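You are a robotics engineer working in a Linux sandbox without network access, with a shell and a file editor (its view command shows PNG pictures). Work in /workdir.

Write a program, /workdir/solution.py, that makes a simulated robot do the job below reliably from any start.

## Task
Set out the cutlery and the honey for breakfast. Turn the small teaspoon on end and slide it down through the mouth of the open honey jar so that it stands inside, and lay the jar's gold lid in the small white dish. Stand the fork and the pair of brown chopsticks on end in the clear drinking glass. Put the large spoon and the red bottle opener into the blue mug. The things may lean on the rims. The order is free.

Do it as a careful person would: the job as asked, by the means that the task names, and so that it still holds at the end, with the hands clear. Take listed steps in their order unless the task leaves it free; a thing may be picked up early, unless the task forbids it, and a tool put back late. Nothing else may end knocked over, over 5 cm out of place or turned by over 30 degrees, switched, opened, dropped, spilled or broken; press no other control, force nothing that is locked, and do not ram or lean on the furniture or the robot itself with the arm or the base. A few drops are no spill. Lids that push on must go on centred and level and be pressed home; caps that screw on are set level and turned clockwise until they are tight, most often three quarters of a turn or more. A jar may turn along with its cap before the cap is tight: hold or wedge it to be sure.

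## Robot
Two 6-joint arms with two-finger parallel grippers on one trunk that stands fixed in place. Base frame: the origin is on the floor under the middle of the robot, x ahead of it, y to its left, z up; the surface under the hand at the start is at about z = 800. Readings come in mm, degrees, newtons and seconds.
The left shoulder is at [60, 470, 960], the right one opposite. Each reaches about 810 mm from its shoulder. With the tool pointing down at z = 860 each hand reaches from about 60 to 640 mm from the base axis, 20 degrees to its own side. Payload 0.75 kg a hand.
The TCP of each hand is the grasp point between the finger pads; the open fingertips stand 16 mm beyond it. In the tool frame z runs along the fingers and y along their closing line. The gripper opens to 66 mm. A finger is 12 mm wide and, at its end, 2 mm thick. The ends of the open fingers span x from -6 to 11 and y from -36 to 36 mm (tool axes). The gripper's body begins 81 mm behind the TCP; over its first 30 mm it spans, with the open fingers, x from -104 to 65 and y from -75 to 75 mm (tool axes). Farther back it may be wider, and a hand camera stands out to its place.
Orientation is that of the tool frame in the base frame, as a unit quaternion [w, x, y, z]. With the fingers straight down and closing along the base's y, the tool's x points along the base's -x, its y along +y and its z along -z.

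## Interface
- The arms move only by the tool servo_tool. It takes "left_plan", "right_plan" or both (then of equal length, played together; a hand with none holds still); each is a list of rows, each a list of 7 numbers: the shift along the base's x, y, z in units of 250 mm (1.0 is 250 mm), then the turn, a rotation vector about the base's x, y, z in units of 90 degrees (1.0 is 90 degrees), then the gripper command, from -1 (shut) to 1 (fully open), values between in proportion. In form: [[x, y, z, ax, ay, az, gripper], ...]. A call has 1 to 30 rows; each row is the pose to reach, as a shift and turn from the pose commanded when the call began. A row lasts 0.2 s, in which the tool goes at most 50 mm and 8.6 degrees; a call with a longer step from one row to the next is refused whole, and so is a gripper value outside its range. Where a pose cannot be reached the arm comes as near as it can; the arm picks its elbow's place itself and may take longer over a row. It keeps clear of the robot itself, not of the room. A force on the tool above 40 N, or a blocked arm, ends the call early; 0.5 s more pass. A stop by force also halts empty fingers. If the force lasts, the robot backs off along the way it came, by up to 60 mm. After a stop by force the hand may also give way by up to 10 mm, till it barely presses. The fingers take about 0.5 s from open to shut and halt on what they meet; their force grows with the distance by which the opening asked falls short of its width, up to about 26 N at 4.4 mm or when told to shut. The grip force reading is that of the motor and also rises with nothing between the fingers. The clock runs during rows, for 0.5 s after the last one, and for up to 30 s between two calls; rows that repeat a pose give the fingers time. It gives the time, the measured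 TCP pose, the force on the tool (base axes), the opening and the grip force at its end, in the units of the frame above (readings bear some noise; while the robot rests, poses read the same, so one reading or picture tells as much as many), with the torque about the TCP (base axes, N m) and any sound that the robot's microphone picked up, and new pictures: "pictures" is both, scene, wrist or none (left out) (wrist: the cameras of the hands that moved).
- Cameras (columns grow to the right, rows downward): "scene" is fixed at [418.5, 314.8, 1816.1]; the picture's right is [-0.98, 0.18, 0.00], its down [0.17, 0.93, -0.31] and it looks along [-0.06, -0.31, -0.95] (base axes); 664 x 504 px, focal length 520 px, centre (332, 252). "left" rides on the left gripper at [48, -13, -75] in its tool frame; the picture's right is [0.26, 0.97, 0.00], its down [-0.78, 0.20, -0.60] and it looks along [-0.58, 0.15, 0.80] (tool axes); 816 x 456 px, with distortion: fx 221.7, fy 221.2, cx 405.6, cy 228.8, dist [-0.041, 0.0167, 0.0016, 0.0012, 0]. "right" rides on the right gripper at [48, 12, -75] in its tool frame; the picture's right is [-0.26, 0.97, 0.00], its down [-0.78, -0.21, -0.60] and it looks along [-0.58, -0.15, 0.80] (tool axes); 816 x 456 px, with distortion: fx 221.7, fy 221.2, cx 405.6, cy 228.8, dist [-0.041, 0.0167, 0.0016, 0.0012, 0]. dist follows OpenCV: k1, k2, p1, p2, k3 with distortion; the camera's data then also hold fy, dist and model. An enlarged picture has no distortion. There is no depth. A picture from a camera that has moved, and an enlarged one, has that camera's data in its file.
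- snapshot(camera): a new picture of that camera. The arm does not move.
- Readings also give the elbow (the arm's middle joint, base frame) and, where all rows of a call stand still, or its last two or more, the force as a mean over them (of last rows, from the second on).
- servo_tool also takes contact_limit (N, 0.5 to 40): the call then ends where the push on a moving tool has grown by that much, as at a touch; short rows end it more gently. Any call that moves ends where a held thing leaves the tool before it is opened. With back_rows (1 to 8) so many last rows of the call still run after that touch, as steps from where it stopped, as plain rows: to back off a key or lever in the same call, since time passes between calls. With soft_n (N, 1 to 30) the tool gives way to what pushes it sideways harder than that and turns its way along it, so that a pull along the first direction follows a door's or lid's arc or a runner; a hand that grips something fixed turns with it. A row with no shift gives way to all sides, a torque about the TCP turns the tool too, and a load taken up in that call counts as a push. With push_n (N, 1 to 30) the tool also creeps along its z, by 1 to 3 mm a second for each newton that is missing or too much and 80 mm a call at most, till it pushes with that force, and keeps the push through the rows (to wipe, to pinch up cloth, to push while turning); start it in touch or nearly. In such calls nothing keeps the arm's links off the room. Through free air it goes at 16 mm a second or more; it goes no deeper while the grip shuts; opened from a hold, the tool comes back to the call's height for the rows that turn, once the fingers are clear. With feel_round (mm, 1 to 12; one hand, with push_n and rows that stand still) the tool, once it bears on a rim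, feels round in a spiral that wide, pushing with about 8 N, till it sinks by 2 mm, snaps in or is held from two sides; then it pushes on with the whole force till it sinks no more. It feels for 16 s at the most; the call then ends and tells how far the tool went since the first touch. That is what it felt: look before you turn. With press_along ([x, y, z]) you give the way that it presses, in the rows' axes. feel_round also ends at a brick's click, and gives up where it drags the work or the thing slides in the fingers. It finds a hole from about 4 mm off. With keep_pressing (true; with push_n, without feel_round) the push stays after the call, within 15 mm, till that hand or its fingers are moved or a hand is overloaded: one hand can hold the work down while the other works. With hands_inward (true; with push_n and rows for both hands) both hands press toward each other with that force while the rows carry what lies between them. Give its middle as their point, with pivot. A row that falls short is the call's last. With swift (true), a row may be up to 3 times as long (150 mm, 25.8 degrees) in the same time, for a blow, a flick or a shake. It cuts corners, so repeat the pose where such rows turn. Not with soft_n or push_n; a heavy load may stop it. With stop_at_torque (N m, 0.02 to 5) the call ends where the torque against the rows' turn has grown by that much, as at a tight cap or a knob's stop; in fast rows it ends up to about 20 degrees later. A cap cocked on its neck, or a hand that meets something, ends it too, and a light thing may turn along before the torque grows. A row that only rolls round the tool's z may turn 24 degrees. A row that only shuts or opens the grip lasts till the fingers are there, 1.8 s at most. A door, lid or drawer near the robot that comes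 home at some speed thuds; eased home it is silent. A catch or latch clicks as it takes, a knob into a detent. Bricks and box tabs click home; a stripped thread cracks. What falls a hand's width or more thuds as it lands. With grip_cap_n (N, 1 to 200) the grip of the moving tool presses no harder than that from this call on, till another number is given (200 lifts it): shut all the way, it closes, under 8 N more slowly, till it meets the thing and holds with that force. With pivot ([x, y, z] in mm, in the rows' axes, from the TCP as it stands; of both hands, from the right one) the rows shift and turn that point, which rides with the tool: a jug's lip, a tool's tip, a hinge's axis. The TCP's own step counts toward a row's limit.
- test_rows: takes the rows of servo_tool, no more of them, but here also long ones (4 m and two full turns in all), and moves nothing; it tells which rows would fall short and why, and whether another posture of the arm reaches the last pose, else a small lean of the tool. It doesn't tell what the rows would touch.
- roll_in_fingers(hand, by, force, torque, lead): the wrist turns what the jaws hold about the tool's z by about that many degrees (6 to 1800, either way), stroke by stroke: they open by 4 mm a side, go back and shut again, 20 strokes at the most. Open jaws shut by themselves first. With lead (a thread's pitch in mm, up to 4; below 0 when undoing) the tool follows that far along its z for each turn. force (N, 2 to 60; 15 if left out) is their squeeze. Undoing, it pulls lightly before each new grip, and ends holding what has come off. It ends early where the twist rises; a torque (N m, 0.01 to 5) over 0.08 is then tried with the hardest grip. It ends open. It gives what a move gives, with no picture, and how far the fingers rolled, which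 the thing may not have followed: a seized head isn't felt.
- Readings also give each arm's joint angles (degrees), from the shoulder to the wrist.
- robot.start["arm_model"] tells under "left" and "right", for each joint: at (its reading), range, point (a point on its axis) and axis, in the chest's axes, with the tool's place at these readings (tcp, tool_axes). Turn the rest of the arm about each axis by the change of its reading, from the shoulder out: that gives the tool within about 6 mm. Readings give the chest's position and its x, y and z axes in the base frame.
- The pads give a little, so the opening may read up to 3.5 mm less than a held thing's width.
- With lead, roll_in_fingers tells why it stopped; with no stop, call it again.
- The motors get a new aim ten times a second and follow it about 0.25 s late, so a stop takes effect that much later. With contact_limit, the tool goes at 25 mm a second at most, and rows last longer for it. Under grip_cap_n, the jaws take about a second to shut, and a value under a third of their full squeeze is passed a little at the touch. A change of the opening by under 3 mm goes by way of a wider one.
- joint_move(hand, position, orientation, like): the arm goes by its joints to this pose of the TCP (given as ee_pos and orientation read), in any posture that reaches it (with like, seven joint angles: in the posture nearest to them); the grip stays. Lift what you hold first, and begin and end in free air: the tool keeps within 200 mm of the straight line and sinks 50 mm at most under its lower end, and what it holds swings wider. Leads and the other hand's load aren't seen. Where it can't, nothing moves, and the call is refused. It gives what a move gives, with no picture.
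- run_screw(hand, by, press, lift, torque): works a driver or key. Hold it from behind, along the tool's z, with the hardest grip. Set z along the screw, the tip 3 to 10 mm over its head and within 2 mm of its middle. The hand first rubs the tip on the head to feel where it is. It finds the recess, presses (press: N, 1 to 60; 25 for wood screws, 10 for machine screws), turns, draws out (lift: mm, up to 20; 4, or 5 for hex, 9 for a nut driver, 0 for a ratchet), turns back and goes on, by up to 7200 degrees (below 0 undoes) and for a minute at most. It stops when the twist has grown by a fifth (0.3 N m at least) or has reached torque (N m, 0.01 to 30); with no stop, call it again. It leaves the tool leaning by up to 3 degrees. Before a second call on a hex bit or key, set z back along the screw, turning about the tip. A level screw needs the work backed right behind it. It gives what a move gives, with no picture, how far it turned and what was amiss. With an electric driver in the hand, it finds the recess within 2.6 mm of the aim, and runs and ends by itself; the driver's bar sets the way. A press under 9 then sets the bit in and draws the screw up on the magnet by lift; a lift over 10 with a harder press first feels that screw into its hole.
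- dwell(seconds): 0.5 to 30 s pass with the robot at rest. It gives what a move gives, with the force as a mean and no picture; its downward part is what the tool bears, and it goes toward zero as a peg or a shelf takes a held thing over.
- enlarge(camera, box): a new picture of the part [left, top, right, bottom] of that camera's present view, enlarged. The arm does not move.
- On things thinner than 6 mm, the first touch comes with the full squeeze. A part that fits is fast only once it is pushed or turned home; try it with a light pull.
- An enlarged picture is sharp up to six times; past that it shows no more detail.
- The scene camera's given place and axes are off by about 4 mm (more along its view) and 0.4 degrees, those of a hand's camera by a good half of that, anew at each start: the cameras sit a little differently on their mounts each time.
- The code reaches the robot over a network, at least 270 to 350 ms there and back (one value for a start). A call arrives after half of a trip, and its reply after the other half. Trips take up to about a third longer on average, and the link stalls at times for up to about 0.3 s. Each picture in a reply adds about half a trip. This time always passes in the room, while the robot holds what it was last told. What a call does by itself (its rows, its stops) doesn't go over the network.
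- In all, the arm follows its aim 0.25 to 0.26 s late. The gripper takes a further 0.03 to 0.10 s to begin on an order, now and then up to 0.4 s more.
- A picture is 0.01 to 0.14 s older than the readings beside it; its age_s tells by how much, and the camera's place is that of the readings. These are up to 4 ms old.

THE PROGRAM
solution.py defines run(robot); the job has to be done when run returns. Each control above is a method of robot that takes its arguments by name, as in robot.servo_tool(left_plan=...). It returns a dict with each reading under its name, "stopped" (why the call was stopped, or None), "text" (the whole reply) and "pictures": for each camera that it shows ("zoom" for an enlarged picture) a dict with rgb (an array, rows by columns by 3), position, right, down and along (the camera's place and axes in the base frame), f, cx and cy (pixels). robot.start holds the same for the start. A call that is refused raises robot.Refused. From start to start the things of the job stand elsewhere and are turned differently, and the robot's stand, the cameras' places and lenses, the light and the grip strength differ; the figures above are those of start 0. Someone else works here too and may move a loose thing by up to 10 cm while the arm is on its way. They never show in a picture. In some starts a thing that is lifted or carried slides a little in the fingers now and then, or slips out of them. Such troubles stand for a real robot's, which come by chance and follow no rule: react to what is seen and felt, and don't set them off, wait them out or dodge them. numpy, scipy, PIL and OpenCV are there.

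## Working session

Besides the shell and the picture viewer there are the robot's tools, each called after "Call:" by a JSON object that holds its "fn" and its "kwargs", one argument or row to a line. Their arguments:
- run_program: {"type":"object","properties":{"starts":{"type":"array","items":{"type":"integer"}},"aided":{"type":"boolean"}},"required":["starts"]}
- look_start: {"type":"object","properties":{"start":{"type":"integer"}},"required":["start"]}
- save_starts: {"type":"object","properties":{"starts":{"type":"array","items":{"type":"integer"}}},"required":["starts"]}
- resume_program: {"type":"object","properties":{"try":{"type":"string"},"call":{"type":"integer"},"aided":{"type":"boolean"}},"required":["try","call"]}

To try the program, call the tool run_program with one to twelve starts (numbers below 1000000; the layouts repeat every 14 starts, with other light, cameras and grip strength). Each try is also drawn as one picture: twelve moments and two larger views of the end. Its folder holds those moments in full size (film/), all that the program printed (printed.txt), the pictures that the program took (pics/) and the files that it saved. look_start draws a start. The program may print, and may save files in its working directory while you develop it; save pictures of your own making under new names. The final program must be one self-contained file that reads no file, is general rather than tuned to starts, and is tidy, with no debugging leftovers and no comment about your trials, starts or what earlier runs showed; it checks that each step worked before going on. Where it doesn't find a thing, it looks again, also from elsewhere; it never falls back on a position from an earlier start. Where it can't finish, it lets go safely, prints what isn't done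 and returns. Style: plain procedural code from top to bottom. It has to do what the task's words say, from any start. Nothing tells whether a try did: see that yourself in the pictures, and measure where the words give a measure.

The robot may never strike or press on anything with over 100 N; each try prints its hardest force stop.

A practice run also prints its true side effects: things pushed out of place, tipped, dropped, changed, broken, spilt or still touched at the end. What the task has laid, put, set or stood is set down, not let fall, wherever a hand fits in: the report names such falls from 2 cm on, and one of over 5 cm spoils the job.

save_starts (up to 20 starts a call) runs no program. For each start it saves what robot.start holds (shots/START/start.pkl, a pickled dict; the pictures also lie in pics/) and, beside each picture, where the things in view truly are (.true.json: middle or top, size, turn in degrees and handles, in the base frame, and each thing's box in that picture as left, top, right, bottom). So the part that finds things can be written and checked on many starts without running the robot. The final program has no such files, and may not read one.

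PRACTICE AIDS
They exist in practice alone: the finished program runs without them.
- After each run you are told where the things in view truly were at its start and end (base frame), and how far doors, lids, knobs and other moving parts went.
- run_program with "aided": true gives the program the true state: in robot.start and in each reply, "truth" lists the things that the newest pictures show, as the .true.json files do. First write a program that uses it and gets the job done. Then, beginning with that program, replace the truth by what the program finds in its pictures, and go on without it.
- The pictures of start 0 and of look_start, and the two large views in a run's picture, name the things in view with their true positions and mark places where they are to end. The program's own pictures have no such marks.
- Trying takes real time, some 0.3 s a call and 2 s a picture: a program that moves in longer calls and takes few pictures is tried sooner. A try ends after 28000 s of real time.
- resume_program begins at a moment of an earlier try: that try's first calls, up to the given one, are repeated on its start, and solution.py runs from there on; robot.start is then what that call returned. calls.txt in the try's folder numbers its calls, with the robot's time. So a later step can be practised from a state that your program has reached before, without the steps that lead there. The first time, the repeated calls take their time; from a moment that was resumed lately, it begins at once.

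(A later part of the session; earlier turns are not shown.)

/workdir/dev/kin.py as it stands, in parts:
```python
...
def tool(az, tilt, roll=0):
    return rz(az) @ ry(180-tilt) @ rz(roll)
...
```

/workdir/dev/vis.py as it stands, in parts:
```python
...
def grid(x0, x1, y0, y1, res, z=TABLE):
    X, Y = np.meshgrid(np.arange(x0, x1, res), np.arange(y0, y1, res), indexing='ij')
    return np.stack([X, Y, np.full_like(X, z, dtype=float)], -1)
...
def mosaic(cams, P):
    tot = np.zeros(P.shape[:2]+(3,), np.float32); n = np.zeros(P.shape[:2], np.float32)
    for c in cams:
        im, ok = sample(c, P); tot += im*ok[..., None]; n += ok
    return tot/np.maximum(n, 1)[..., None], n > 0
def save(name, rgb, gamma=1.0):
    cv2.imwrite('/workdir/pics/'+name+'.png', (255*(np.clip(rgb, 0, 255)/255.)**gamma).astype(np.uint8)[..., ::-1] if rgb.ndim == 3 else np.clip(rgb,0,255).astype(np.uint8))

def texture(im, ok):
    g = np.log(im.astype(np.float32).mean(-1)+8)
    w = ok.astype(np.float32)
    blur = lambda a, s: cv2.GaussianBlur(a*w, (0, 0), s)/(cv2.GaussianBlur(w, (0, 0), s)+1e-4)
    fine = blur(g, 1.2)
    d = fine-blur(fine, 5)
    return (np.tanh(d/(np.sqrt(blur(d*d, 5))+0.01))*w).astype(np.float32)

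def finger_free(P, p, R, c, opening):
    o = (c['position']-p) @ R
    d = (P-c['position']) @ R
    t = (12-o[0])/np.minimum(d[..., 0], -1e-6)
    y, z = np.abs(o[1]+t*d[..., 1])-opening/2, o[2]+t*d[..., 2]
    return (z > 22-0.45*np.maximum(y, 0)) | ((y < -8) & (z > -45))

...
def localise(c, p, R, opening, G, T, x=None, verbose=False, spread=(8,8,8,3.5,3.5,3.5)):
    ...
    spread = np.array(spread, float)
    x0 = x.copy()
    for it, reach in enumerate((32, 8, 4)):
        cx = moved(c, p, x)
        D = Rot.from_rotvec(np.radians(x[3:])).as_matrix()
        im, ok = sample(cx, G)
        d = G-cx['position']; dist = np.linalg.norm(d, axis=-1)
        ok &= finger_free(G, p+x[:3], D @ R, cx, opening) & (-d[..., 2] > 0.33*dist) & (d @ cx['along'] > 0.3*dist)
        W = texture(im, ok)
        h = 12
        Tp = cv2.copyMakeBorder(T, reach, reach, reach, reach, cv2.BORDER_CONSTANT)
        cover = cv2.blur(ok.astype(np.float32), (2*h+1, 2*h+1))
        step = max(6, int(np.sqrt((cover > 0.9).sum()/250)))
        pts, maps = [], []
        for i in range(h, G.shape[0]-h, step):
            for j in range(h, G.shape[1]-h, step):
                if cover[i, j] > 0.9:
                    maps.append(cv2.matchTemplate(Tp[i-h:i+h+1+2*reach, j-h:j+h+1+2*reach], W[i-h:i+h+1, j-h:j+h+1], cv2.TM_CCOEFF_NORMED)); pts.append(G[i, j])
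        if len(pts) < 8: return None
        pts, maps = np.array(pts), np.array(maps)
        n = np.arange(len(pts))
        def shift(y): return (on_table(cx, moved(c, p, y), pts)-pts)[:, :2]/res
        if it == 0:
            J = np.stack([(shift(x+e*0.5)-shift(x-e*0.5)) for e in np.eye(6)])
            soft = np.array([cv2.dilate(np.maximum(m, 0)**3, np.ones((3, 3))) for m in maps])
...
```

```bash
cd /workdir; python3 - <<'EOF'
s=open('dev/vis.py').read()
a=s.index('def texture'); b=s.index('def finger_free')
s=s[:a]+'''PAR = dict(fine=1.3, coarse=6, h=14, thr=0.5, dil=5)
def bare(im, ok):
    im = cv2.GaussianBlur(im.astype(np.float32), (0, 0), 0.8)
    g = im.mean(-1)
    typical = np.median(g[ok]) if ok.any() else 30
    back = cv2.medianBlur(np.clip(np.where(ok, g, typical), 0, 255).astype(np.uint8), 31).astype(np.float32)
    odd = (g+8 > 1.7*(back+8)) | (g > 110) | (im.max(-1)-im.min(-1) > 10+0.25*g) | ~ok
    return cv2.dilate(odd.astype(np.uint8), np.ones((PAR['dil'],)*2, np.uint8)) == 0

def texture(im, ok):
    g = np.log(im.astype(np.float32).mean(-1)+8)
    w = ok.astype(np.float32)
    blur = lambda a, s: cv2.GaussianBlur(a*w, (0, 0), s)/(cv2.GaussianBlur(w, (0, 0), s)+1e-4)
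    fine = blur(g, PAR['fine'])
    d = fine-blur(fine, PAR['coarse'])
    return (np.tanh(0.7*d/(np.sqrt(blur(d*d, PAR['coarse']))+0.015))*w).astype(np.float32)

'''+s[b:]
s=s.replace("        W = texture(im, ok)\n        h = 12\n","        ok = bare(im, ok)\n        W = texture(im, ok)\n        h = PAR['h']\n").replace("cover > 0.9","cover > 0.65").replace("cover[i, j] > 0.9","cover[i, j] > 0.65")
open('dev/vis.py','w').write(s)
EOF
cat > dev/t4.py <<'EOF'
import sys,pickle,time; sys.path.insert(0,'/workdir/dev')
from vis import *; from kin import *
np.set_printoptions(precision=1,suppress=True,linewidth=200)
for n in sys.argv[1:]:
    L=pickle.load(open(f'runs/003_start{n}/log.pkl','rb'))
    z=[r['pictures']['zoom'] for t,r in L if t=='zoom']
    G=grid(200,780,-540,550,1.5)
    M,ok=mosaic(z,G)
    ok=bare(M,ok)
    T=texture(M,ok)
    save('T'+n,128+120*T)
    s=L[0][1]
    V=[]
    for t,r in L:
        if t=='move': last=r
        if t.startswith('wrist'): V.append((t[6:],last,r['pictures'][t[6:]]))
    out=[]
    for h,r,c in V:
        p=np.array(r[h+'_ee_pos']); R=mat(r[h+'_orientation'])
        o=localise(c,p,R,66,G,T)
        out.append((h,six(r[h+'_joint angles']),p,R,o,r[h+'_wrist_force'],r[h+'_wrist_torque']))
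        if n=='1' and h=='right': print(h[0],six(r[h+'_joint angles']).round(0), None if o is None else (o[0],o[1:3],round(o[3],1),o[4]))
    pickle.dump(out,open(f'dev/loc{n}.pkl','wb'))
EOF
(OMP_NUM_THREADS=1 python3 dev/t4.py 1 3 | sed 's/array//g') & OMP_NUM_THREADS=1 python3 dev/t4.py 6; wait
```

```text
r [18. 31. 59.  4. 94. 48.] (([-4.8, -4.5,  2.2, -0.3,  0.5,  0.2]), (251, 184), 0.6, ([0.5, 0.4, 0.3, 0.1, 0.1, 0.1]))
r [ 26.  32.  49.  -1. 102.  87.] (([-4.1, -5. ,  1.8, -0.4,  0.4,  0.1]), (264, 178), 0.6, ([0.8, 0.6, 0.4, 0.1, 0.1, 0.1]))
r [ 66.  -4. 116. -59.  38.  79.] (([-0.9, -4.5,  4.7, -0.2,  0.5, -0.3]), (247, 49), 1.0, ([1.1, 1.1, 1. , 0.1, 0.2, 0.1]))
r [19. 14. 80.  7. 98. 32.] (([-3.9, -5.3,  2.9, -0.2,  0.8,  0.2]), (298, 156), 0.9, ([1. , 0.7, 0.3, 0.2, 0.2, 0.1]))
r [10. 26. 70. 20. 86. 86.] (([-3.9, -4.6,  1.4, -0.6,  0.5,  0.5]), (288, 169), 0.6, ([0.6, 0.8, 0.3, 0.2, 0.2, 0.1]))
r [ 62.  44.  26. -23.  87.  42.] (([-2.6, -5.4,  3.2, -0.2,  0.7, -0.3]), (237, 63), 1.0, ([1.1, 0.7, 0.7, 0. , 0.2, 0.1]))
r [ 35.  32.  50. -10. 109. -48.] (([-6.1, -6. ,  3.1, -0.4,  0.7, -0.1]), (245, 123), 0.4, ([1. , 1.1, 0.6, 0.3, 0.2, 0.1]))
r [  46.   24.   67.   -8.   86. -120.] (([-5. , -6.9,  3. , -0.7,  0.2, -0. ]), (276, 118), 1.0, ([0.8, 0.4, 0.3, 0.1, 0.2, 0. ]))
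r [ 40. -28. 137. -42.  25.  50.] (([-5.1, -7. ,  0.6, -0.3,  0.2,  0.1]), (264, 85), 0.6, ([0.8, 1.3, 1.1, 0.1, 0.2, 0.2]))
r [33. 19. 71.  0. 91. 60.] (([-5.1, -5.3,  2.8, -0.2,  0.4,  0.2]), (258, 145), 0.7, ([0.8, 0.7, 0.5, 0.1, 0.2, 0.1]))
r [  18.   48.   16.   -1.  108. -175.] (([-6.4, -7.1,  0.8, -0.7,  0.5, -0.1]), (260, 111), 1.0, ([0.7, 0.3, 0.4, 0.1, 0.1, 0. ]))
r [ 51.  13.  99. -52.  29.  64.] (([  6. , -16.8,   6.2,   1.1,   2. ,   1.7]), (251, 23), 1.6, ([2.2, 5. , 2.7, 0.6, 0.6, 0.7]))
r [58. 36. 42. -4. 99. 47.] (([-3.7, -4.9,  3.7, -0.2,  0.5, -0. ]), (252, 99), 1.2, ([0.6, 0.5, 0.3, 0.1, 0.1, 0. ]))
r [  23.   26.   68.  -14.   85. -101.] (([-5.6, -5.2,  2. , -1.1,  0.8,  0. ]), (260, 151), 0.6, ([0.7, 0.7, 0.3, 0.2, 0.2, 0.1]))
r [ 12.  17.  77.  11.  58. -22.] (([-1.6, -4.6,  1.8, -0.4,  2. ,  0.6]), (264, 78), 0.8, ([2.8, 0.9, 1.2, 0.2, 0.7, 0.1]))
r [ 19.  26.  68.   6.  87. -88.] (([-4.9, -4.6,  2. , -1.1,  1.1,  0.3]), (235, 69), 1.2, ([1. , 0.6, 0.5, 0.2, 0.2, 0.1]))
r [ 49.  37.  40.   8.  90. 150.] (([-2.8, -6.7,  2.4, -0.3,  0.1,  0.1]), (256, 109), 1.1, ([0.9, 1. , 0.4, 0.2, 0.2, 0.1]))
r [ 47.  23.  71.   6.  55. -10.] (([-6.1, -5.5,  0.4, -0.2,  0.3,  0.3]), (224, 66), 1.0, ([1.2, 0.6, 0.6, 0.1, 0.2, 0.1]))
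r [ 38.  -5. 114.   6.  49. 166.] (([-3. , -5.8,  2.2, -0.7,  0.5,  0.3]), (257, 118), 1.0, ([0.8, 0.5, 0.4, 0.1, 0.2, 0. ]))
r [ 36.  -6. 106.   0.  77.  -4.] (([-4.4, -4.3,  1.9, -0.6,  0.9,  0.1]), (261, 104), 1.0, ([0.8, 0.8, 0.5, 0.2, 0.2, 0.1]))
r [ 54.  -3. 106. -32.  37.  44.] (([-2.2, -4.7,  2.8, -0.5,  0.6, -0.1]), (243, 42), 1.4, ([1.4, 1. , 0.9, 0.1, 0.3, 0.1]))
r [ 33.  41.  31.   5. 113.  56.] (([-4.6, -4.4,  2.4, -0.4,  0.5,  0.1]), (286, 138), 0.7, ([0.9, 0.7, 0.5, 0.1, 0.2, 0.1]))
r [ 32.  34.  49. -14. 119. -35.] (([-5.2, -5. ,  3.7, -0.4,  0.9, -0.2]), (272, 175), 0.5, ([0.8, 1. , 0.7, 0.2, 0.2, 0.1]))
r [ 20.  -7. 117.  46.  48. -73.] (([-6.8, -4.5,  1.3, -0.3,  0.6,  1.1]), (240, 23), 2.0, ([1.9, 1. , 1. , 0.2, 0.3, 0.1]))
r [22. 15. 80.  1. 96.  2.] (([-5. , -4.3,  3.1, -0.4,  0.8,  0.1]), (254, 159), 0.9, ([0.6, 0.6, 0.2, 0.1, 0.2, 0. ]))
r [ 28.  31.  50.   0. 100. -78.] (([-5.7, -6.1,  1.4, -0.7,  0.8,  0.1]), (256, 73), 1.0, ([1.2, 0.9, 0.5, 0.2, 0.2, 0.1]))
```

```bash
cd /workdir; cat > dev/t5.py <<'EOF'
import sys,pickle,time; sys.path.insert(0,'/workdir/dev')
from vis import *; from kin import *
np.set_printoptions(precision=2,suppress=True,linewidth=200)
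def jac(h,q):
    p,R=fk(h,q); J=[]
    for e in np.eye(6):
        p2,R2=fk(h,q+e*0.01); J.append(np.r_[p2-p,np.degrees(Rot.from_matrix(R2@R.T).as_rotvec())]*100)
    return np.array(J).T
def sk(v): return np.array([[0,-v[2],v[1]],[v[2],0,-v[0]],[-v[1],v[0],0]])
def grav(h,q):
    # torque of hand (0.9 kg at 100 mm behind the TCP, 20 toward -x), forearm, upper arm
    def U(q):
        p,R=fk(h,q); s=SIDE[h]; B=rz(s*q[0]); e=UPPER*(B@ry(q[1]+BEND))[:,2]; F=(B@ry(q[1]+q[2]))[:,2]
        return 9.81e-3*(0.9*(p+R@[-20,0,-110])[2]+0.85*(e+170*F)[2]+0.8*0.65*e[2])
    return np.array([-(U(q+e*0.01)-U(q))/np.radians(0.01) for e in np.eye(6)])
for n in sys.argv[1:]:
    D=[d for d in pickle.load(open(f'dev/loc{n}.pkl','rb'))]
    print('start',n,[ (d[4][2] if d[4] else 0) for d in D])
    prev={}
    rows=[]
    for h,q,p,R,o,f,t in D:
        dq=q-prev.get(h,q); prev[h]=q
        if o is not None and o[2]>=55: rows.append((h,q,p,R,o,np.sign(dq)))
    for model in ('off','off+grav','off+grav+sign','off+grav+dir'):
        A=[];b=[];w=[]
        for h,q,p,R,o,sg in rows:
            J=jac(h,q); g=grav(h,q); k=int(h=='left')
            a=np.zeros((6,12+6+12+6+6))
            a[:,6*k:6*k+6]=J
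            a[:3,12:15]=np.eye(3); a[3:,15:18]=np.eye(3); a[:3,15:18]=-sk(p-[450,0,800])*np.pi/180
            a[:3,18+6*k:21+6*k]=R; a[3:,21+6*k:24+6*k]=R; a[:3,21+6*k:24+6*k]=-sk(R@[-48,0,75])@R*np.pi/180
            if 'grav' in model: a[:,30:36]=J*g
            if 'sign' in model: a[:,36:42]=J*np.tanh(g/0.05)
            if 'dir' in model: a[:,36:42]=J*sg
            A.append(a); b.append(o[0]); w.append(1/np.hypot(o[4],[.5,.5,.5,.1,.1,.1]))
        A=np.vstack(A); b=np.concatenate(b); w=np.concatenate(w)
        prior=np.r_[[2]*12,8,8,2,.4,.4,.4,[2,2,2,.25,.25,.25]*2,[1]*6,[1]*6]
        x=np.linalg.lstsq(np.vstack([A*w[:,None],np.diag(1/prior)]),np.r_[b*w,np.zeros(len(prior))],rcond=None)[0]
        r=(A@x-b).reshape(-1,6)
        print(model,len(rows),'rms',r.std(0))
        if model!='off': print('   R',x[:6],'L',x[6:12],'map',x[12:18],'\n   camR',x[18:24],'camL',x[24:30],'\n   grav',x[30:36],'extra',x[36:])
EOF
python3 dev/t5.py 1 3 6
```

```text
start 1 [184, 178, 49, 156, 169, 63, 123, 118, 85, 145, 111, 23, 99, 151, 78, 69, 109, 66, 118, 104, 42, 138, 175, 23, 159, 73, 178, 192, 19, 93, 62, 20, 200, 161, 23, 123, 157, 16, 145, 124, 62, 144, 101, 28, 169, 95, 18, 116, 120, 7, 209, 120]
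off 41 rms [0.99 0.56 0.49 0.14 0.25 0.07]
off+grav 41 rms [0.95 0.57 0.48 0.14 0.25 0.06]
   R [ 0.22 -0.09 -0.85 -0.42  0.98 -0.03] L [ 0.92 -0.15 -0.27 -2.19 -0.13 -4.59] map [-3.55 -4.84 -2.51  0.01  0.38 -0.1 ] 
   camR [-0.05  0.71 -1.8  -0.25  0.11 -0.01] camL [-2.45 -0.88  1.02  0.14 -0.08  0.08] 
   grav [ 0.   -0.01  0.11 -0.14 -0.3   0.12] extra [-0. -0. -0. -0. -0. -0.]
off+grav+sign 41 rms [0.96 0.57 0.48 0.14 0.25 0.06]
   R [ 0.22 -0.05 -0.63 -0.43  0.97 -0.04] L [ 0.93 -0.11 -0.05 -2.19 -0.16 -4.57] map [-3.57 -4.75 -2.43  0.02  0.38 -0.1 ] 
   camR [-0.05  0.72 -1.8  -0.25  0.11 -0.01] camL [-2.45 -0.88  0.99  0.14 -0.08  0.08] 
   grav [ 0.   -0.01  0.1   0.11 -0.28  0.01] extra [ 0.   -0.04 -0.17 -0.05  0.    0.21]
off+grav+dir 41 rms [0.94 0.57 0.48 0.14 0.25 0.06]
   R [ 0.22 -0.1  -0.81 -0.42  0.94 -0.03] L [ 0.92 -0.15 -0.24 -2.19 -0.2  -4.58] map [-3.54 -4.75 -2.14  0.02  0.37 -0.09] 
   camR [-0.09  0.69 -1.68 -0.25  0.1  -0.01] camL [-2.49 -0.86  1.06  0.14 -0.09  0.08] 
   grav [-0.   -0.01  0.12 -0.09 -0.29  0.03] extra [ 0.    0.01  0.02  0.03  0.02 -0.03]
start 3 [124, 206, 118, 78, 112, 100, 122, 182, 78, 143, 116, 111, 113, 123, 85, 78, 116, 55, 138, 77, 65, 92, 180, 70, 61, 88, 129, 69, 32, 137, 71, 47, 102, 108, 6, 58, 65, 27, 59, 197, 72, 66, 95, 35, 113, 74, 82, 117, 32, 43, 59, 158]
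off 45 rms [0.95 0.76 0.69 0.2  0.24 0.1 ]
off+grav 45 rms [0.96 0.73 0.67 0.2  0.24 0.1 ]
   R [ 0.94  0.35 -0.98 -3.41  1.16 -1.69] L [-2.47  0.29 -1.42  7.01  2.28  0.38] map [ 5.34 -0.7  -2.43 -0.21 -0.01 -0.23] 
   camR [-1.52  0.87 -0.26 -0.    0.14 -0.04] camL [ 0.48 -1.93 -1.04 -0.33 -0.1   0.02] 
   grav [ 0.   -0.01  0.12 -0.14 -0.49  0.02] extra [-0. -0. -0. -0. -0. -0.]
off+grav+sign 45 rms [0.97 0.72 0.66 0.2  0.24 0.1 ]
   R [ 0.93  0.25 -0.61 -3.41  1.16 -1.69] L [-2.48  0.2  -1.06  7.02  2.27  0.37] map [ 5.23 -0.66 -2.4  -0.21 -0.   -0.22] 
   camR [-1.51  0.87 -0.25 -0.    0.14 -0.04] camL [ 0.47 -1.94 -1.06 -0.33 -0.11  0.02] 
   grav [-0.   -0.01  0.13  0.16 -0.52  0.  ] extra [ 0.    0.11 -0.42 -0.06  0.01  0.09]
off+grav+dir 45 rms [0.91 0.74 0.66 0.2  0.24 0.09]
   R [ 0.96  0.23 -0.81 -3.41  1.17 -1.68] L [-2.45  0.17 -1.26  7.03  2.29  0.39] map [ 5.67 -0.75 -2.43 -0.2  -0.01 -0.23] 
   camR [-1.43  0.86 -0.19 -0.    0.15 -0.03] camL [ 0.56 -1.96 -0.92 -0.33 -0.1   0.02] 
   grav [ 0.    0.    0.09 -0.15 -0.52 -0.01] extra [ 0.04 -0.02 -0.02  0.01 -0.02 -0.04]
start 6 [175, 200, 86, 116, 160, 105, 88, 163, 70, 195, 144, 119, 115, 176, 135, 157, 101, 121, 171, 119, 2, 148, 161, 119, 111, 197, 168, 95, 68, 126, 116, 25, 125, 127, 74, 107, 103, 60, 49, 149, 78, 191, 150, 47, 99, 99, 35, 118, 211, 40, 197, 193]
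off 46 rms [1.15 1.   3.27 0.27 0.65 0.09]
off+grav 46 rms [1.14 1.   3.22 0.25 0.63 0.09]
   R [ 0.05  0.19 -0.99  2.4  -3.27 -2.36] L [ 0.86  1.26 -1.9  -3.66 -0.24  2.53] map [-5.76 -9.99  0.16 -0.09 -0.46 -0.6 ] 
   camR [-1.88  0.42  1.78  0.04  0.08 -0.04] camL [-0.99 -2.07  1.81  0.07  0.06 -0.01] 
   grav [ 0.   -0.05  0.34  0.2  -0.37 -0.36] extra [-0. -0. -0. -0. -0. -0.]
off+grav+sign 46 rms [1.13 1.   3.22 0.25 0.63 0.09]
   R [ 0.05 -0.05 -0.56  2.41 -3.22 -2.36] L [ 0.86  1.03 -1.48 -3.65 -0.18  2.55] map [-5.67 -9.97 -0.12 -0.09 -0.47 -0.6 ] 
   camR [-1.88  0.42  1.69  0.04  0.08 -0.04] camL [-1.   -2.08  1.73  0.06  0.06 -0.01] 
   grav [-0.   -0.06  0.35  0.09 -0.3  -0.03] extra [ 0.    0.25 -0.51  0.02 -0.05 -0.55]
off+grav+dir 46 rms [1.13 0.93 3.18 0.26 0.64 0.1 ]
   R [ 0.04  0.44 -1.42  2.45 -3.3  -2.37] L [ 0.84  1.46 -2.22 -3.68 -0.27  2.51] map [ -5.76 -10.29   0.31  -0.12  -0.49  -0.6 ] 
   camR [-1.77  0.47  1.66  0.04  0.1  -0.04] camL [-1.08 -2.09  1.53  0.06  0.04 -0.01] 
   grav [-0.   -0.08  0.44  0.11 -0.41 -0.3 ] extra [-0.02  0.   -0.08 -0.04  0.    0.02]
```

```bash
mkdir -p /workdir/src && cd /workdir && cat > src/10_base.py <<'EOF'
"""Set out the cutlery and the honey for breakfast."""
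import cv2
import numpy as np
from scipy.optimize import least_squares, minimize
from scipy.spatial.transform import Rotation

# ---------------------------------------------------------------- arms

TABLE = 800.0
UP = np.array([0.0, 0.0, 1.0])
HANDS = ("left", "right")
OTHER = {"left": "right", "right": "left"}
SIDE = {"left": -1.0, "right": 1.0}
SHOULDER = {"left": np.array([60.0, 470.0, 960.0]), "right": np.array([60.0, -470.0, 960.0])}
UPPER_ARM, FOREARM, HAND_LENGTH, ELBOW_BEND = 305.9, 300.0, 200.0, 11.25
JOINT_RANGE = np.array([[-175, 175], [-104, 70], [2, 178], [-175, 175], [-105, 126], [-175, 175]], float)
FULL_OPENING = 66.0

# What the program has learnt so far: calibration, commanded poses, the things' places.
state = {}


def unit(v):
    return np.asarray(v, float) / np.linalg.norm(v)


def heading(degrees):
    return np.array([np.cos(np.radians(degrees)), np.sin(np.radians(degrees)), 0.0])


def bearing(v):
    return float(np.degrees(np.arctan2(v[1], v[0])))


def rot_z(degrees):
    c, s = np.cos(np.radians(degrees)), np.sin(np.radians(degrees))
    return np.array([[c, -s, 0], [s, c, 0], [0, 0, 1]])


def rot_y(degrees):
    c, s = np.cos(np.radians(degrees)), np.sin(np.radians(degrees))
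    return np.array([[c, 0, s], [0, 1, 0], [-s, 0, c]])


def turn(vector):
    """Rotation matrix of a rotation vector in degrees."""
    return cv2.Rodrigues(np.radians(np.asarray(vector, float)))[0]


def turn_between(a, b):
    """Rotation vector in degrees that takes the axes a to the axes b."""
    return Rotation.from_matrix(b @ a.T).as_rotvec(degrees=True)


def tool_axes(azimuth, tilt, roll=0.0):
    """Fingers tilted from straight down toward the azimuth; at roll 0 the camera is on the low side."""
    return rot_z(azimuth) @ rot_y(180 - tilt) @ rot_z(roll)


def forward(hand, q):
    """Place and axes of the tool at these joint angles."""
    s = SIDE[hand]
    base = rot_z(s * q[0])
    fore = base @ rot_y(q[1] + q[2])
    R = fore @ rot_z(s * q[3]) @ rot_y(q[4]) @ rot_z(s * q[5])
    elbow = SHOULDER[hand] + UPPER_ARM * base @ rot_y(q[1] + ELBOW_BEND)[:, 2]
    return elbow + FOREARM * fore[:, 2] + HAND_LENGTH * R[:, 2], R


def inverse(hand, p, R):
    """Joint angles of both wrist postures that reach a pose, whatever the joints' ranges."""
    s = SIDE[hand]
    w = p - HAND_LENGTH * R[:, 2] - SHOULDER[hand]
    c = (w @ w - UPPER_ARM ** 2 - FOREARM ** 2) / (2 * UPPER_ARM * FOREARM)
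    if abs(c) > 1:
        return []
    bend = np.arccos(c)
    azimuth = bearing(w)
    lean = np.degrees(np.arctan2(np.hypot(w[0], w[1]), w[2])
                      - np.arctan2(FOREARM * np.sin(bend), UPPER_ARM + FOREARM * c))
    M = (rot_z(azimuth) @ rot_y(lean + np.degrees(bend))).T @ R
    return [np.array([s * azimuth, lean - ELBOW_BEND, np.degrees(bend) + ELBOW_BEND,
                      s * bearing(f * M[:, 2]), f * np.degrees(np.arccos(np.clip(M[2, 2], -1, 1))),
                      s * bearing([-f * M[2, 0], f * M[2, 1]])]) for f in (1, -1)]


def joints_of(reply, hand):
    return np.array(reply[hand + "_joint angles"])[[0, 1, 3, 4, 5, 6]]


def read_pose(reply, hand):
    w, x, y, z = reply[hand + "_orientation"]
    return np.array(reply[hand + "_ee_pos"], float), Rotation.from_quat([x, y, z, w]).as_matrix()


def misreading(hand, q, offsets):
    """The rigid motion (matrix, shift) from where the hand is read to where it truly is."""
    p0, R0 = forward(hand, q)
    p1, R1 = forward(hand, q + offsets)
    D = R1 @ R0.T
    return D, p1 - D @ p0


def hand_pose(hand):
    """True place and axes of the tool."""
    p, R = read_pose(state["reply"], hand)
    D, t = misreading(hand, joints_of(state["reply"], hand), state["errors"][hand])
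    return D @ p + t, D @ R


# ---------------------------------------------------------------- cameras

def view_of(picture, camera, reply):
    """A picture with all that is needed to place its camera."""
    view = {key: picture[key] for key in ("rgb", "f", "cx", "cy")}
    view.update(camera=camera, fy=picture.get("fy", picture["f"]), dist=picture.get("dist"),
                given=(np.array(picture["position"], float),
                       np.array([picture["right"], picture["down"], picture["along"]], float).T))
    if camera in HANDS:
        view.update(joints=joints_of(reply, camera), tool=read_pose(reply, camera),
                    opening=reply[camera + "_opening"])
    return view


def camera_pose(view, errors=None):
    """True place and axes (right, down, along as columns) of a view's camera."""
    errors = errors or state["errors"]
    p, R = view["given"]
    mount = errors[view["camera"] + " camera"]
    p, R = p + R @ mount[:3], R @ turn(mount[3:])
    if view["camera"] in HANDS:
        D, t = misreading(view["camera"], view["joints"], errors[view["camera"]])
        p, R = D @ p + t, D @ R
    return p, R


def project(view, points, pose=None):
    """Pixels (column, row) at which points appear."""
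    p, R = pose or camera_pose(view)
    d = (np.asarray(points) - p) @ R
    z = np.maximum(d[..., 2], 1e-3)
    x, y = np.clip(d[..., 0] / z, -2.6, 2.6), np.clip(d[..., 1] / z, -2.6, 2.6)
    if view["dist"] is not None:
        k1, k2, p1, p2, k3 = view["dist"]
        r = x * x + y * y
        g = 1 + r * (k1 + r * (k2 + r * k3))
        x, y = x * g + 2 * p1 * x * y + p2 * (r + 2 * x * x), y * g + p1 * (r + 2 * y * y) + 2 * p2 * x * y
    return np.stack([view["cx"] - 0.5 + view["f"] * x, view["cy"] - 0.5 + view["fy"] * y], -1)


def hit_table(pose, rays):
    """Where rays, given in a camera's axes, meet the counter."""
    d = rays @ pose[1].T
    return pose[0] + d * ((TABLE - pose[0][2]) / np.minimum(d[..., 2], -1e-6))[..., None]


def past_fingers(view, points, pose):
    """Which points the hand's own fingers do not hide from its camera."""
    R = pose[1] @ view["given"][1].T @ view["tool"][1]
    eye = (view["given"][0] - view["tool"][0]) @ view["tool"][1]
    d = (points - pose[0]) @ R
    t = (12 - eye[0]) / np.minimum(d[..., 0], -1e-6)
    y, z = np.abs(eye[1] + t * d[..., 1]) - view["opening"] / 2, eye[2] + t * d[..., 2]
    return (z > 22 - 0.45 * np.maximum(y, 0)) | ((y < -8) & (z > -45))


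def sample(view, points, pose=None, image=None):
    """Colours at a 2-d array of points, and which of them the view shows."""
    pose = pose or camera_pose(view)
    image = view["rgb"] if image is None else image
    h, w = image.shape[:2]
    uv = np.clip(project(view, points, pose), -9, 9999).astype(np.float32)
    seen = (uv[..., 0] >= 0) & (uv[..., 0] <= w - 1) & (uv[..., 1] >= 0) & (uv[..., 1] <= h - 1)
    if view["camera"] in HANDS:
        seen &= past_fingers(view, points, pose) & ((points - pose[0]) @ pose[1][:, 2] > 10)
    colours = cv2.remap(image, uv, None, cv2.INTER_LINEAR, borderMode=cv2.BORDER_REPLICATE)
    return colours.astype(np.float32), seen


def plane(area, step, z=TABLE):
    """Grid of points over the area (x from, x to, y from, y to); rows follow x, columns y."""
    x, y = np.meshgrid(np.arange(area[0], area[1], step), np.arange(area[2], area[3], step), indexing="ij")
    return np.stack([x, y, np.full(x.shape, z)], -1)


def mosaic(views, points):
    """One picture of the points from several views of the same camera."""
    total, weight = np.zeros(points.shape, np.float32), np.zeros(points.shape[:2], np.float32)
    for view in views:
        colours, seen = sample(view, points)
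        w = np.minimum(cv2.distanceTransform(seen.astype(np.uint8), cv2.DIST_L1, 3), 20) * view["f"] ** 4
        total += colours * w[..., None]
        weight += w
    return total / np.maximum(weight, 1e-6)[..., None], weight > 0


def snapshot(robot, camera):
    return view_of(robot.snapshot(camera=camera)["pictures"][camera], camera, state["reply"])


def close_up(robot, whole, points):
    """Enlarged picture round the points; whole is a plain view of that camera as it stands now."""
    h, w = whole["rgb"].shape[:2]
    uv = project(whole, points).reshape(-1, 2)
    low, high = uv.min(0), uv.max(0)
    half = np.clip(np.max((high - low) / [w, h]), 1 / 6, 1) * np.array([w, h]) / 2
    middle = np.clip((low + high) / 2, half, np.array([w, h]) - half)
    box = [int(round(v)) for v in np.r_[middle - half, middle + half]]
    picture = robot.enlarge(camera=whole["camera"], box=box)["pictures"]["zoom"]
    return view_of(picture, whole["camera"], state["reply"])

EOF
cat > src/20_calib.py <<'EOF'

# ---------------------------------------------------------------- calibration
# The pattern of the counter, as the scene camera maps it, is found again in the hand cameras' pictures.
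# That gives the joints' offsets and the errors of all three camera mounts.

MAP_AREA, MAP_STEP, PATCH = (200, 790, -520, 540), 1.5, 14
EXPECTED_ERRORS = {"left": [1.5, 1, 1.5, 4, 3, 3], "right": [1.5, 1, 1.5, 4, 3, 3],
                   "left camera": [1.5, 1.5, 1.5, 0.2, 0.2, 0.2], "right camera": [1.5, 1.5, 1.5, 0.2, 0.2, 0.2],
                   "scene camera": [4, 4, 6, 0.4, 0.4, 0.4]}


def pattern(colours, seen):
    """The counter's pattern at an even contrast, and where the counter is bare."""
    smooth = cv2.GaussianBlur(colours, (0, 0), 0.8)
    grey = smooth.mean(-1)
    filled = np.where(seen, grey, np.median(grey[seen]) if seen.any() else 0)
    ground = cv2.medianBlur(np.clip(filled, 0, 255).astype(np.uint8), 31).astype(np.float32)
    odd = (grey + 8 > 1.7 * (ground + 8)) | (grey > 110) | (np.ptp(smooth, axis=-1) > 10 + 0.25 * grey) | ~seen
    bare = (cv2.dilate(odd.astype(np.uint8), np.ones((5, 5), np.uint8)) == 0).astype(np.float32)

    def blur(a, sigma):
        return cv2.GaussianBlur(a * bare, (0, 0), sigma) / (cv2.GaussianBlur(bare, (0, 0), sigma) + 1e-4)

    fine = blur(np.log(colours.mean(-1) + 8), 1.3)
    detail = fine - blur(fine, 6)
    return np.tanh(0.7 * detail / (np.sqrt(blur(detail ** 2, 6)) + 0.015)) * bare, bare


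def map_counter(views):
    points = plane(MAP_AREA, MAP_STEP)
    state["map"] = {"points": points, "pattern": pattern(*mosaic(views, points))[0],
                    "view": views[0], "pose": camera_pose(views[0])}


def correlate(view, pose, reach):
    """Patches of the view, put on the map by this camera pose, and how well each fits the map round there."""
    points = state["map"]["points"]
    colours, seen = sample(view, points, pose)
    d = points - pose[0]
    seen &= -d[..., 2] > 0.35 * np.linalg.norm(d, axis=-1)
    mine, bare = pattern(colours, seen)
    known = cv2.copyMakeBorder(state["map"]["pattern"], reach, reach, reach, reach, cv2.BORDER_CONSTANT)
    usable = cv2.blur(bare, (2 * PATCH + 1, 2 * PATCH + 1), borderType=cv2.BORDER_CONSTANT) > 0.65
    step = max(7, int(np.sqrt(usable.sum() / 250)))
    cells = [(i, j) for i in range(PATCH, usable.shape[0] - PATCH, step)
             for j in range(PATCH, usable.shape[1] - PATCH, step) if usable[i, j]]
    fits = [cv2.matchTemplate(known[i - PATCH:i + PATCH + 1 + 2 * reach, j - PATCH:j + PATCH + 1 + 2 * reach],
                              mine[i - PATCH:i + PATCH + 1, j - PATCH:j + PATCH + 1], cv2.TM_CCOEFF_NORMED)
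            for i, j in cells]
    return np.array([points[cell] for cell in cells]), np.array(fits)


def rough_pose(view):
    """The camera pose, within a wide range, at which most patches fit the map."""
    reach, spread = 36, np.array([8, 8, 6, 3.5, 3.5, 3.5])
    p, R = camera_pose(view)
    places, fits = correlate(view, (p, R), reach)
    if len(places) < 10:
        return p, R

    def nudged(x):
        return p + x[:3], turn(x[3:]) @ R

    rays = (places - p) @ R
    slopes = np.array([hit_table(nudged(e / 2), rays) - hit_table(nudged(-e / 2), rays) for e in np.eye(6)])
    fits = np.array([cv2.dilate(np.maximum(fit, 0) ** 3, np.ones((3, 3))) for fit in fits])
    rng = np.random.default_rng(0)
    guesses = rng.normal(size=(4000, 6)) * spread
    for _ in range(9):
        cell = np.clip(np.rint(np.tensordot(guesses, slopes[..., :2], 1) / MAP_STEP).astype(int) + reach, 0, 2 * reach)
        best = guesses[np.argsort(-fits[np.arange(len(fits)), cell[..., 0], cell[..., 1]].mean(-1))[:60]]
        a, b, c = best[rng.integers(60, size=(3, 1500))]
        guesses = np.vstack([best, a + 0.6 * rng.random((1500, 1)) * (b - c) + rng.normal(size=a.shape) * spread * 0.03])
    return nudged(best[0])


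def match_to_map(view, pose, reach):
    """Pairs of rays, from this view and from the scene camera, to the same spots of the counter."""
    places, fits = correlate(view, pose, reach)
    mine, theirs, weights = [], [], []
    for place, fit in zip(places, fits):
        i, j = np.unravel_index(fit.argmax(), fit.shape)
        if fit[i, j] < 0.5 or not (0 < i < 2 * reach and 0 < j < 2 * reach):
            continue
        peak = [k - reach + 0.5 * (a - c) / (a + c - 2 * b - 1e-9)
                for k, (a, b, c) in ((i, fit[i - 1:i + 2, j]), (j, fit[i, j - 1:j + 2]))]
        mine.append(place)
        theirs.append(place + MAP_STEP * np.r_[peak, 0])
        weights.append(min(1, (fit[i, j] - 0.3) / 0.5) * min(1, 250 / np.linalg.norm(place - pose[0])))
    scene = state["map"]["pose"]
    return {"view": dict(view, rgb=None), "weights": np.array(weights)[:, None],
            "mine": (np.reshape(mine, (-1, 3)) - pose[0]) @ pose[1],
            "theirs": (np.reshape(theirs, (-1, 3)) - scene[0]) @ scene[1]}


def mismatch(match, errors):
    return (hit_table(camera_pose(match["view"], errors), match["mine"])
            - hit_table(camera_pose(state["map"]["view"], errors), match["theirs"]))[:, :2]


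def fit_errors(softness):
    """Fit all errors to the matches; a match that is more than softness mm off counts little."""
    names = list(EXPECTED_ERRORS)
    scale = np.concatenate([EXPECTED_ERRORS[name] for name in names])
    x = np.concatenate([state["errors"][name] for name in names])
    weights = np.vstack([match["weights"] for match in state["matches"]])

    def misses(x):
        errors = dict(zip(names, x.reshape(-1, 6)))
        return np.vstack([mismatch(match, errors) for match in state["matches"]])

    for _ in range(3):
        r = misses(x)
        J = np.stack([(misses(x + 0.01 * e) - r) / 0.01 for e in np.eye(len(x))], -1)
        step = np.zeros(len(x))
        for _ in range(8):
            w = 0.5 * weights / (1 + np.sum((r + J @ step) ** 2, -1, keepdims=True) / softness ** 2)
            A = (J * w[..., None]).reshape(-1, len(x))
            step = -np.linalg.solve(A.T @ A + np.diag(scale ** -2.0), A.T @ (r * w).ravel() + x / scale ** 2)
        x = x + step
    state["errors"] = dict(zip(names, x.reshape(-1, 6)))


def agreeing(match):
    return int(np.sum(np.linalg.norm(mismatch(match, state["errors"]), axis=1) < 2))


def calibrate(views):
    """Fit the errors to the hand cameras' views; tells for each hand how many of its views agree with the fit."""
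    state["matches"] = [match_to_map(view, rough_pose(view), 6) for view in views]
    for softness in (30, 8, 3):
        fit_errors(softness)
    for reach, softness in ((8, 2.5), (4, 1.5)):
        state["matches"] = [match_to_map(view, camera_pose(view), reach) for view in views]
        fit_errors(softness)
    return {hand: sum(agreeing(m) >= 30 for m in state["matches"] if m["view"]["camera"] == hand) for hand in HANDS}


def refine_calibration(view):
    state["matches"].append(match_to_map(view, camera_pose(view), 4))
    fit_errors(1.5)

EOF
cat > dev/t6.py <<'EOF'
import sys,pickle,time
exec(open('/workdir/src/10_base.py').read()+open('/workdir/src/20_calib.py').read())
np.set_printoptions(precision=2,suppress=True,linewidth=200)
for n in sys.argv[1:]:
    L=pickle.load(open(f'runs/003_start{n}/log.pkl','rb'))
    z=[view_of(r['pictures']['zoom'],'scene',None) for t,r in L if t=='zoom']
    V=[]
    for t,r in L:
        if t=='move': last=r
        if t.startswith('wrist'): V.append(view_of(r['pictures'][t[6:]],t[6:],last))
    res=[]
    for sel in (V, V[0:6]+V[26:32], V[6:12]+V[32:38], V[12:18]+V[38:44]):
        state['errors']={k:np.zeros(6) for k in EXPECTED_ERRORS}
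        map_counter(z); t0=time.time()
        print(calibrate(sel), round(time.time()-t0), [agreeing(m) for m in state['matches']])
        res.append(state['errors'])
        if sel is V: print(state['errors'])
        else:
            d=[]
            for v in V:
                a=forward(v['camera'],v['joints']+res[0][v['camera']]); b=forward(v['camera'],v['joints']+res[-1][v['camera']])
                d.append(np.r_[a[0]-b[0],turn_between(a[1],b[1])])
            print('  vs all: mean',np.mean(d,0),'max',np.abs(d).max(0))
EOF
export OMP_NUM_THREADS=1 OPENBLAS_NUM_THREADS=1; (python3 dev/t6.py 3 > /tmp/a.txt) & python3 dev/t6.py 6; wait; cat /tmp/a.txt
```

```text
{'left': 0, 'right': 0} 82 [2, 0, 0, 0, 0, 0, 0, 0, 0, 0, 0, 0, 0, 0, 0, 0, 0, 0, 0, 0, 0, 0, 0, 0, 0, 0, 0, 0, 0, 0, 0, 0, 0, 0, 0, 0, 0, 0, 0, 0, 0, 0, 0, 0, 0, 0, 0, 0, 0, 0, 3, 0]
{'left': array([-0.02,  0.01,  0.06, -0.18,  0.24,  0.2 ]), 'right': array([ 0.07, -0.06, -0.27,  1.03, -0.8 ,  0.5 ]), 'left camera': array([ 0.  , -0.01, -0.01,  0.  ,  0.  , -0.  ]), 'right camera': array([-0.03, -0.02, -0.  ,  0.  , -0.  ,  0.  ]), 'scene camera': array([-0.15,  0.19, -0.06, -0.04, -0.03,  0.  ])}
{'left': 0, 'right': 0} 19 [0, 0, 0, 0, 0, 0, 0, 0, 0, 0, 0, 0]
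  vs all: mean [ 0.08  2.88  1.11 -0.88  0.01  0.11] max [3.51 5.44 5.08 1.76 0.75 1.1 ]
{'left': 0, 'right': 0} 19 [0, 0, 0, 0, 0, 0, 0, 0, 0, 0, 0, 0]
  vs all: mean [ 0.07  2.89  1.1  -0.88  0.01  0.12] max [3.52 5.46 5.09 1.77 0.75 1.1 ]
{'left': 0, 'right': 2} 19 [5, 37, 70, 0, 0, 13, 0, 3, 0, 0, 0, 0]
  vs all: mean [-4.98 -3.2   0.37  0.94 -1.5   1.14] max [7.9  6.23 5.14 2.29 2.72 3.35]
{'left': 3, 'right': 19} 84 [50, 169, 16, 63, 98, 23, 102, 177, 19, 109, 103, 27, 81, 95, 17, 41, 78, 9, 106, 54, 19, 85, 161, 39, 53, 61, 8, 35, 5, 12, 34, 13, 8, 11, 10, 8, 5, 5, 5, 11, 48, 29, 7, 4, 6, 10, 3, 7, 7, 4, 6, 6]
{'left': array([-2.34, -0.07, -0.37,  6.86,  2.11,  0.8 ]), 'right': array([ 1.13,  0.56, -0.5 , -3.5 ,  1.  , -1.54]), 'left camera': array([-1.09, -0.9 ,  1.56, -0.04,  0.06,  0.06]), 'right camera': array([ 0.82,  0.63,  1.53,  0.07,  0.03, -0.01]), 'scene camera': array([-0.78,  1.92,  6.62,  0.24, -0.08, -0.12])}
{'left': 2, 'right': 4} 19 [65, 169, 11, 63, 106, 12, 2, 36, 2, 9, 38, 16]
  vs all: mean [-0.55 -1.25  0.2   0.07 -0.02 -0.13] max [1.34 2.39 0.71 0.22 0.23 0.21]
{'left': 0, 'right': 4} 19 [74, 126, 1, 43, 56, 1, 2, 0, 0, 0, 0, 0]
  vs all: mean [ 2.08  6.89  1.04  1.46 -1.57 -2.31] max [18.12 19.72 11.14  4.73  4.14  6.38]
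{'left': 0, 'right': 5} 20 [82, 101, 34, 53, 87, 27, 3, 11, 15, 15, 3, 0]
  vs all: mean [-1.21  0.87  0.09  0.08 -0.2  -0.19] max [2.43 2.27 1.26 0.39 0.44 0.54]
```

```bash
cd /workdir; cat > dev/t7.py <<'EOF'
import sys,pickle,time
exec(open('/workdir/src/10_base.py').read()+open('/workdir/src/20_calib.py').read())
np.set_printoptions(precision=2,suppress=True,linewidth=200)
n=6
L=pickle.load(open(f'runs/003_start{n}/log.pkl','rb'))
D=pickle.load(open(f'dev/loc{n}.pkl','rb'))
z=[view_of(r['pictures']['zoom'],'scene',None) for t,r in L if t=='zoom']
V=[]
for t,r in L:
    if t=='move': last=r
    if t.startswith('wrist'): V.append(view_of(r['pictures'][t[6:]],t[6:],last))
state['errors']={k:np.zeros(6) for k in EXPECTED_ERRORS}
map_counter(z)
cv2.imwrite('pics/a.png',128+120*state['map']['pattern'])
for v,d in list(zip(V,D))[:6]:
    t0=time.time()
    p,R=rough_pose(v); p0,R0=camera_pose(v)
    t1=time.time()
    m=match_to_map(v,(p,R),6)
    r=hit_table((p,R),m['mine'])-hit_table(state['map']['pose'],m['theirs'])
    print(p-p0,turn_between(R0,R),d[4][0],len(r),np.median(np.abs(r),0),np.median(mismatch(m,state['errors']),0),t1-t0,time.time()-t1)
EOF
python3 dev/t7.py
```

```text
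[-12.27  -2.77   2.38] [ 3.45 -1.37  1.67] [-9.41  3.01  1.37  3.2  -1.26  1.46] 233 [1.2  1.53 0.  ] [  8.01 -21.38] 0.5806362628936768 0.3078300952911377
[-6.68 -1.29  2.43] [ 2.6  -2.57  1.36] [-4.66 -0.5   0.75  3.02 -3.13  1.43] 236 [0.53 0.6  0.  ] [ -6.78 -14.37] 0.5973477363586426 0.3072519302368164
[ 0.41 -4.98  6.21] [ 0.41 -3.38 -1.88] [-0.25 -6.22  5.86  0.69 -3.72 -2.07] 155 [2.36 1.44 0.  ] [-37.31 -12.39] 0.5224730968475342 0.30569911003112793
[-9.37 -1.21 -3.73] [ 3.24 -2.45  1.71] [-4.95  4.15 -0.85  3.15 -2.13  1.7 ] 153 [1.11 1.06 0.  ] [ -4.75 -22.31] 0.5255014896392822 0.2878243923187256
[-12.04  -3.44   0.78] [ 3.13 -1.92  2.41] [-8.72  1.89 -0.37  2.92 -1.76  2.29] 192 [0.73 0.9  0.  ] [  4.17 -22.17] 0.5532746315002441 0.2944169044494629
[-9.2  -0.55  1.82] [2.22 0.29 2.78] [-9.58  5.    0.24  2.19  0.05  2.72] 172 [0.97 1.01 0.  ] [ 10.07 -27.23] 0.5115587711334229 0.3255736827850342[ WARN:0@1.105] global loadsave.cpp:1063 imwrite_ Unsupported depth image for selected encoder is fallbacked to CV_8U.
```

```bash
cd /workdir; python3 - <<'EOF'
s=open('dev/t7.py').read()
s=s[:s.index("cv2.imwrite")]+'''
sel=V[0:6]+V[26:32]
state["matches"] = [match_to_map(view, rough_pose(view), 6) for view in sel]
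for softness in (30, 8, 3):
    fit_errors(softness)
    print(state['errors'],[(agreeing(m),len(m['mine']),np.median(np.abs(mismatch(m,state['errors']))).round(1)) for m in state['matches']])
'''
open('dev/t7.py','w').write(s)
EOF
python3 dev/t7.py | sed 's/array//g;s/np.float64//g'
```

```text
{'left': ([ 0.6 ,  0.57, -0.45, -3.84, -0.44,  2.35]), 'right': ([ 0.02,  0.22, -0.36,  2.22, -3.18, -2.59]), 'left camera': ([-1.86, -0.87,  1.68,  0.09, -0.06, -0.06]), 'right camera': ([ 0.88, -0.33,  1.73,  0.04, -0.02, -0.05]), 'scene camera': ([11.38, -2.09, -4.7 , -0.07,  0.09, -0.69])} [(194, 233, (0.5)), (214, 236, (0.5)), (106, 155, (0.8)), (124, 153, (0.5)), (163, 192, (0.5)), (126, 172, (0.8)), (176, 210, (0.4)), (115, 176, (0.8)), (67, 97, (0.8)), (173, 226, (0.6)), (125, 165, (0.6)), (25, 72, (1.5))]
{'left': ([ 0.63,  0.57, -0.44, -3.86, -0.45,  2.38]), 'right': ([ 0.03,  0.21, -0.35,  2.22, -3.18, -2.6 ]), 'left camera': ([-1.87, -0.9 ,  1.63,  0.08, -0.06, -0.06]), 'right camera': ([ 0.87, -0.34,  1.76,  0.04, -0.02, -0.05]), 'scene camera': ([11.1 , -1.82, -4.51, -0.05,  0.1 , -0.7 ])} [(194, 233, (0.5)), (214, 236, (0.5)), (104, 155, (0.8)), (124, 153, (0.5)), (164, 192, (0.5)), (128, 172, (0.7)), (176, 210, (0.4)), (114, 176, (0.8)), (67, 97, (0.8)), (172, 226, (0.6)), (125, 165, (0.5)), (23, 72, (1.6))]
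{'left': ([ 0.66,  0.57, -0.43, -3.88, -0.45,  2.41]), 'right': ([ 0.03,  0.21, -0.34,  2.23, -3.19, -2.59]), 'left camera': ([-1.79, -0.99,  1.48,  0.05, -0.08, -0.06]), 'right camera': ([ 0.89, -0.37,  1.7 ,  0.03, -0.02, -0.05]), 'scene camera': ([10.39, -1.23, -4.23, -0.02,  0.14, -0.7 ])} [(192, 233, (0.5)), (213, 236, (0.5)), (105, 155, (0.8)), (124, 153, (0.5)), (161, 192, (0.5)), (127, 172, (0.7)), (176, 210, (0.4)), (112, 176, (0.8)), (67, 97, (0.8)), (172, 226, (0.6)), (125, 165, (0.6)), (21, 72, (1.6))]
```

```bash
cd /workdir; python3 - <<'EOF'
s=open('src/20_calib.py').read()
s=s.replace('''def calibrate(views):
    """Fit the errors to the hand cameras' views; tells for each hand how many of its views agree with the fit."""
''','''def calibrate(scene_views, views):
    """Fit the errors to the hand cameras' views; tells for each hand how many of its views agree with the fit."""
    map_counter(scene_views)
''').replace('''    for reach, softness in ((8, 2.5), (4, 1.5)):
''','''    for reach, softness in ((8, 2.5), (4, 1.5)):
        map_counter(scene_views)
''')
open('src/20_calib.py','w').write(s)
s=open('dev/t6.py').read().replace("map_counter(z); ","").replace("calibrate(sel)","calibrate(z,sel)")
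open('dev/t6.py','w').write(s)
EOF
export OMP_NUM_THREADS=1 OPENBLAS_NUM_THREADS=1; (python3 dev/t6.py 3 > /tmp/a.txt) & python3 dev/t6.py 6 > /tmp/b.txt; wait; cat /tmp/a.txt /tmp/b.txt | sed 's/array//g' | cut -c1-420
```

```text
{'left': 26, 'right': 26} 83 [156, 217, 155, 56, 110, 119, 157, 228, 93, 181, 134, 153, 117, 159, 78, 79, 119, 62, 155, 89, 68, 93, 192, 77, 71, 101, 134, 87, 44, 191, 78, 44, 110, 141, 33, 61, 67, 34, 59, 198, 53, 65, 103, 32, 124, 91, 126, 144, 49, 57, 50, 183]
{'left': ([-2.45,  0.09, -0.58,  6.96,  2.15,  0.63]), 'right': ([ 1.13,  0.41, -0.37, -3.5 ,  0.92, -1.64]), 'left camera': ([-1.5 , -2.38,  1.82, -0.25,  0.14,  0.12]), 'right camera': ([ 0.78,  0.5 ,  2.04,  0.1 ,  0.03, -0.  ]), 'scene camera': ([-9.  ,  4.63,  4.39,  0.38,  0.21, -0.28])}
{'left': 6, 'right': 6} 18 [156, 212, 150, 69, 114, 114, 132, 91, 36, 187, 78, 36]
  vs all: mean [-0.03 -0.02 -0.2  -0.08  0.02  0.03] max [0.52 0.59 0.93 0.14 0.1  0.19]
{'left': 5, 'right': 6} 20 [157, 231, 97, 180, 136, 153, 108, 137, 41, 52, 67, 16]
  vs all: mean [0.68 0.48 1.07 0.01 0.14 0.04] max [1.28 1.76 2.57 0.2  0.35 0.22]
{'left': 5, 'right': 6} 21 [115, 158, 84, 79, 111, 76, 49, 192, 85, 59, 101, 28]
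  vs all: mean [-0.14  0.29  0.3  -0.01  0.04  0.05] max [0.68 0.53 0.45 0.13 0.09 0.11]
{'left': 24, 'right': 24} 84 [188, 210, 86, 122, 163, 129, 91, 183, 74, 208, 163, 149, 120, 180, 155, 166, 130, 114, 183, 1, 2, 167, 162, 145, 110, 199, 184, 107, 82, 169, 117, 18, 141, 120, 97, 98, 113, 69, 66, 169, 94, 194, 162, 58, 119, 93, 24, 138, 180, 45, 208, 183]
{'left': ([ 0.39,  0.38, -0.26, -3.69, -0.28,  2.26]), 'right': ([ 0.09,  0.18, -0.32,  2.21, -3.22, -2.6 ]), 'left camera': ([-2.31, -1.22,  1.81,  0.06, -0.01,  0.01]), 'right camera': ([ 0.84,  0.18,  1.43,  0.08, -0.02, -0.06]), 'scene camera': ([14.85,  1.3 , -7.12,  0.17, -0.12, -0.76])}
{'left': 5, 'right': 6} 20 [191, 202, 102, 123, 164, 125, 174, 99, 80, 171, 121, 16]
  vs all: mean [-0.3   1.4   0.47  0.03 -0.08 -0.13] max [0.91 3.03 1.4  0.18 0.31 0.4 ]
{'left': 6, 'right': 6} 21 [93, 184, 82, 206, 153, 146, 136, 137, 87, 134, 118, 56]
  vs all: mean [ 0.16  1.45  0.41 -0.01  0.02 -0.08] max [1.22 2.   1.38 0.12 0.06 0.23]
{'left': 6, 'right': 6} 20 [121, 178, 151, 176, 134, 118, 70, 173, 95, 196, 127, 65]
  vs all: mean [-0.22 -0.01 -0.54  0.03 -0.07 -0.03] max [0.47 0.35 1.04 0.1  0.14 0.11]
```

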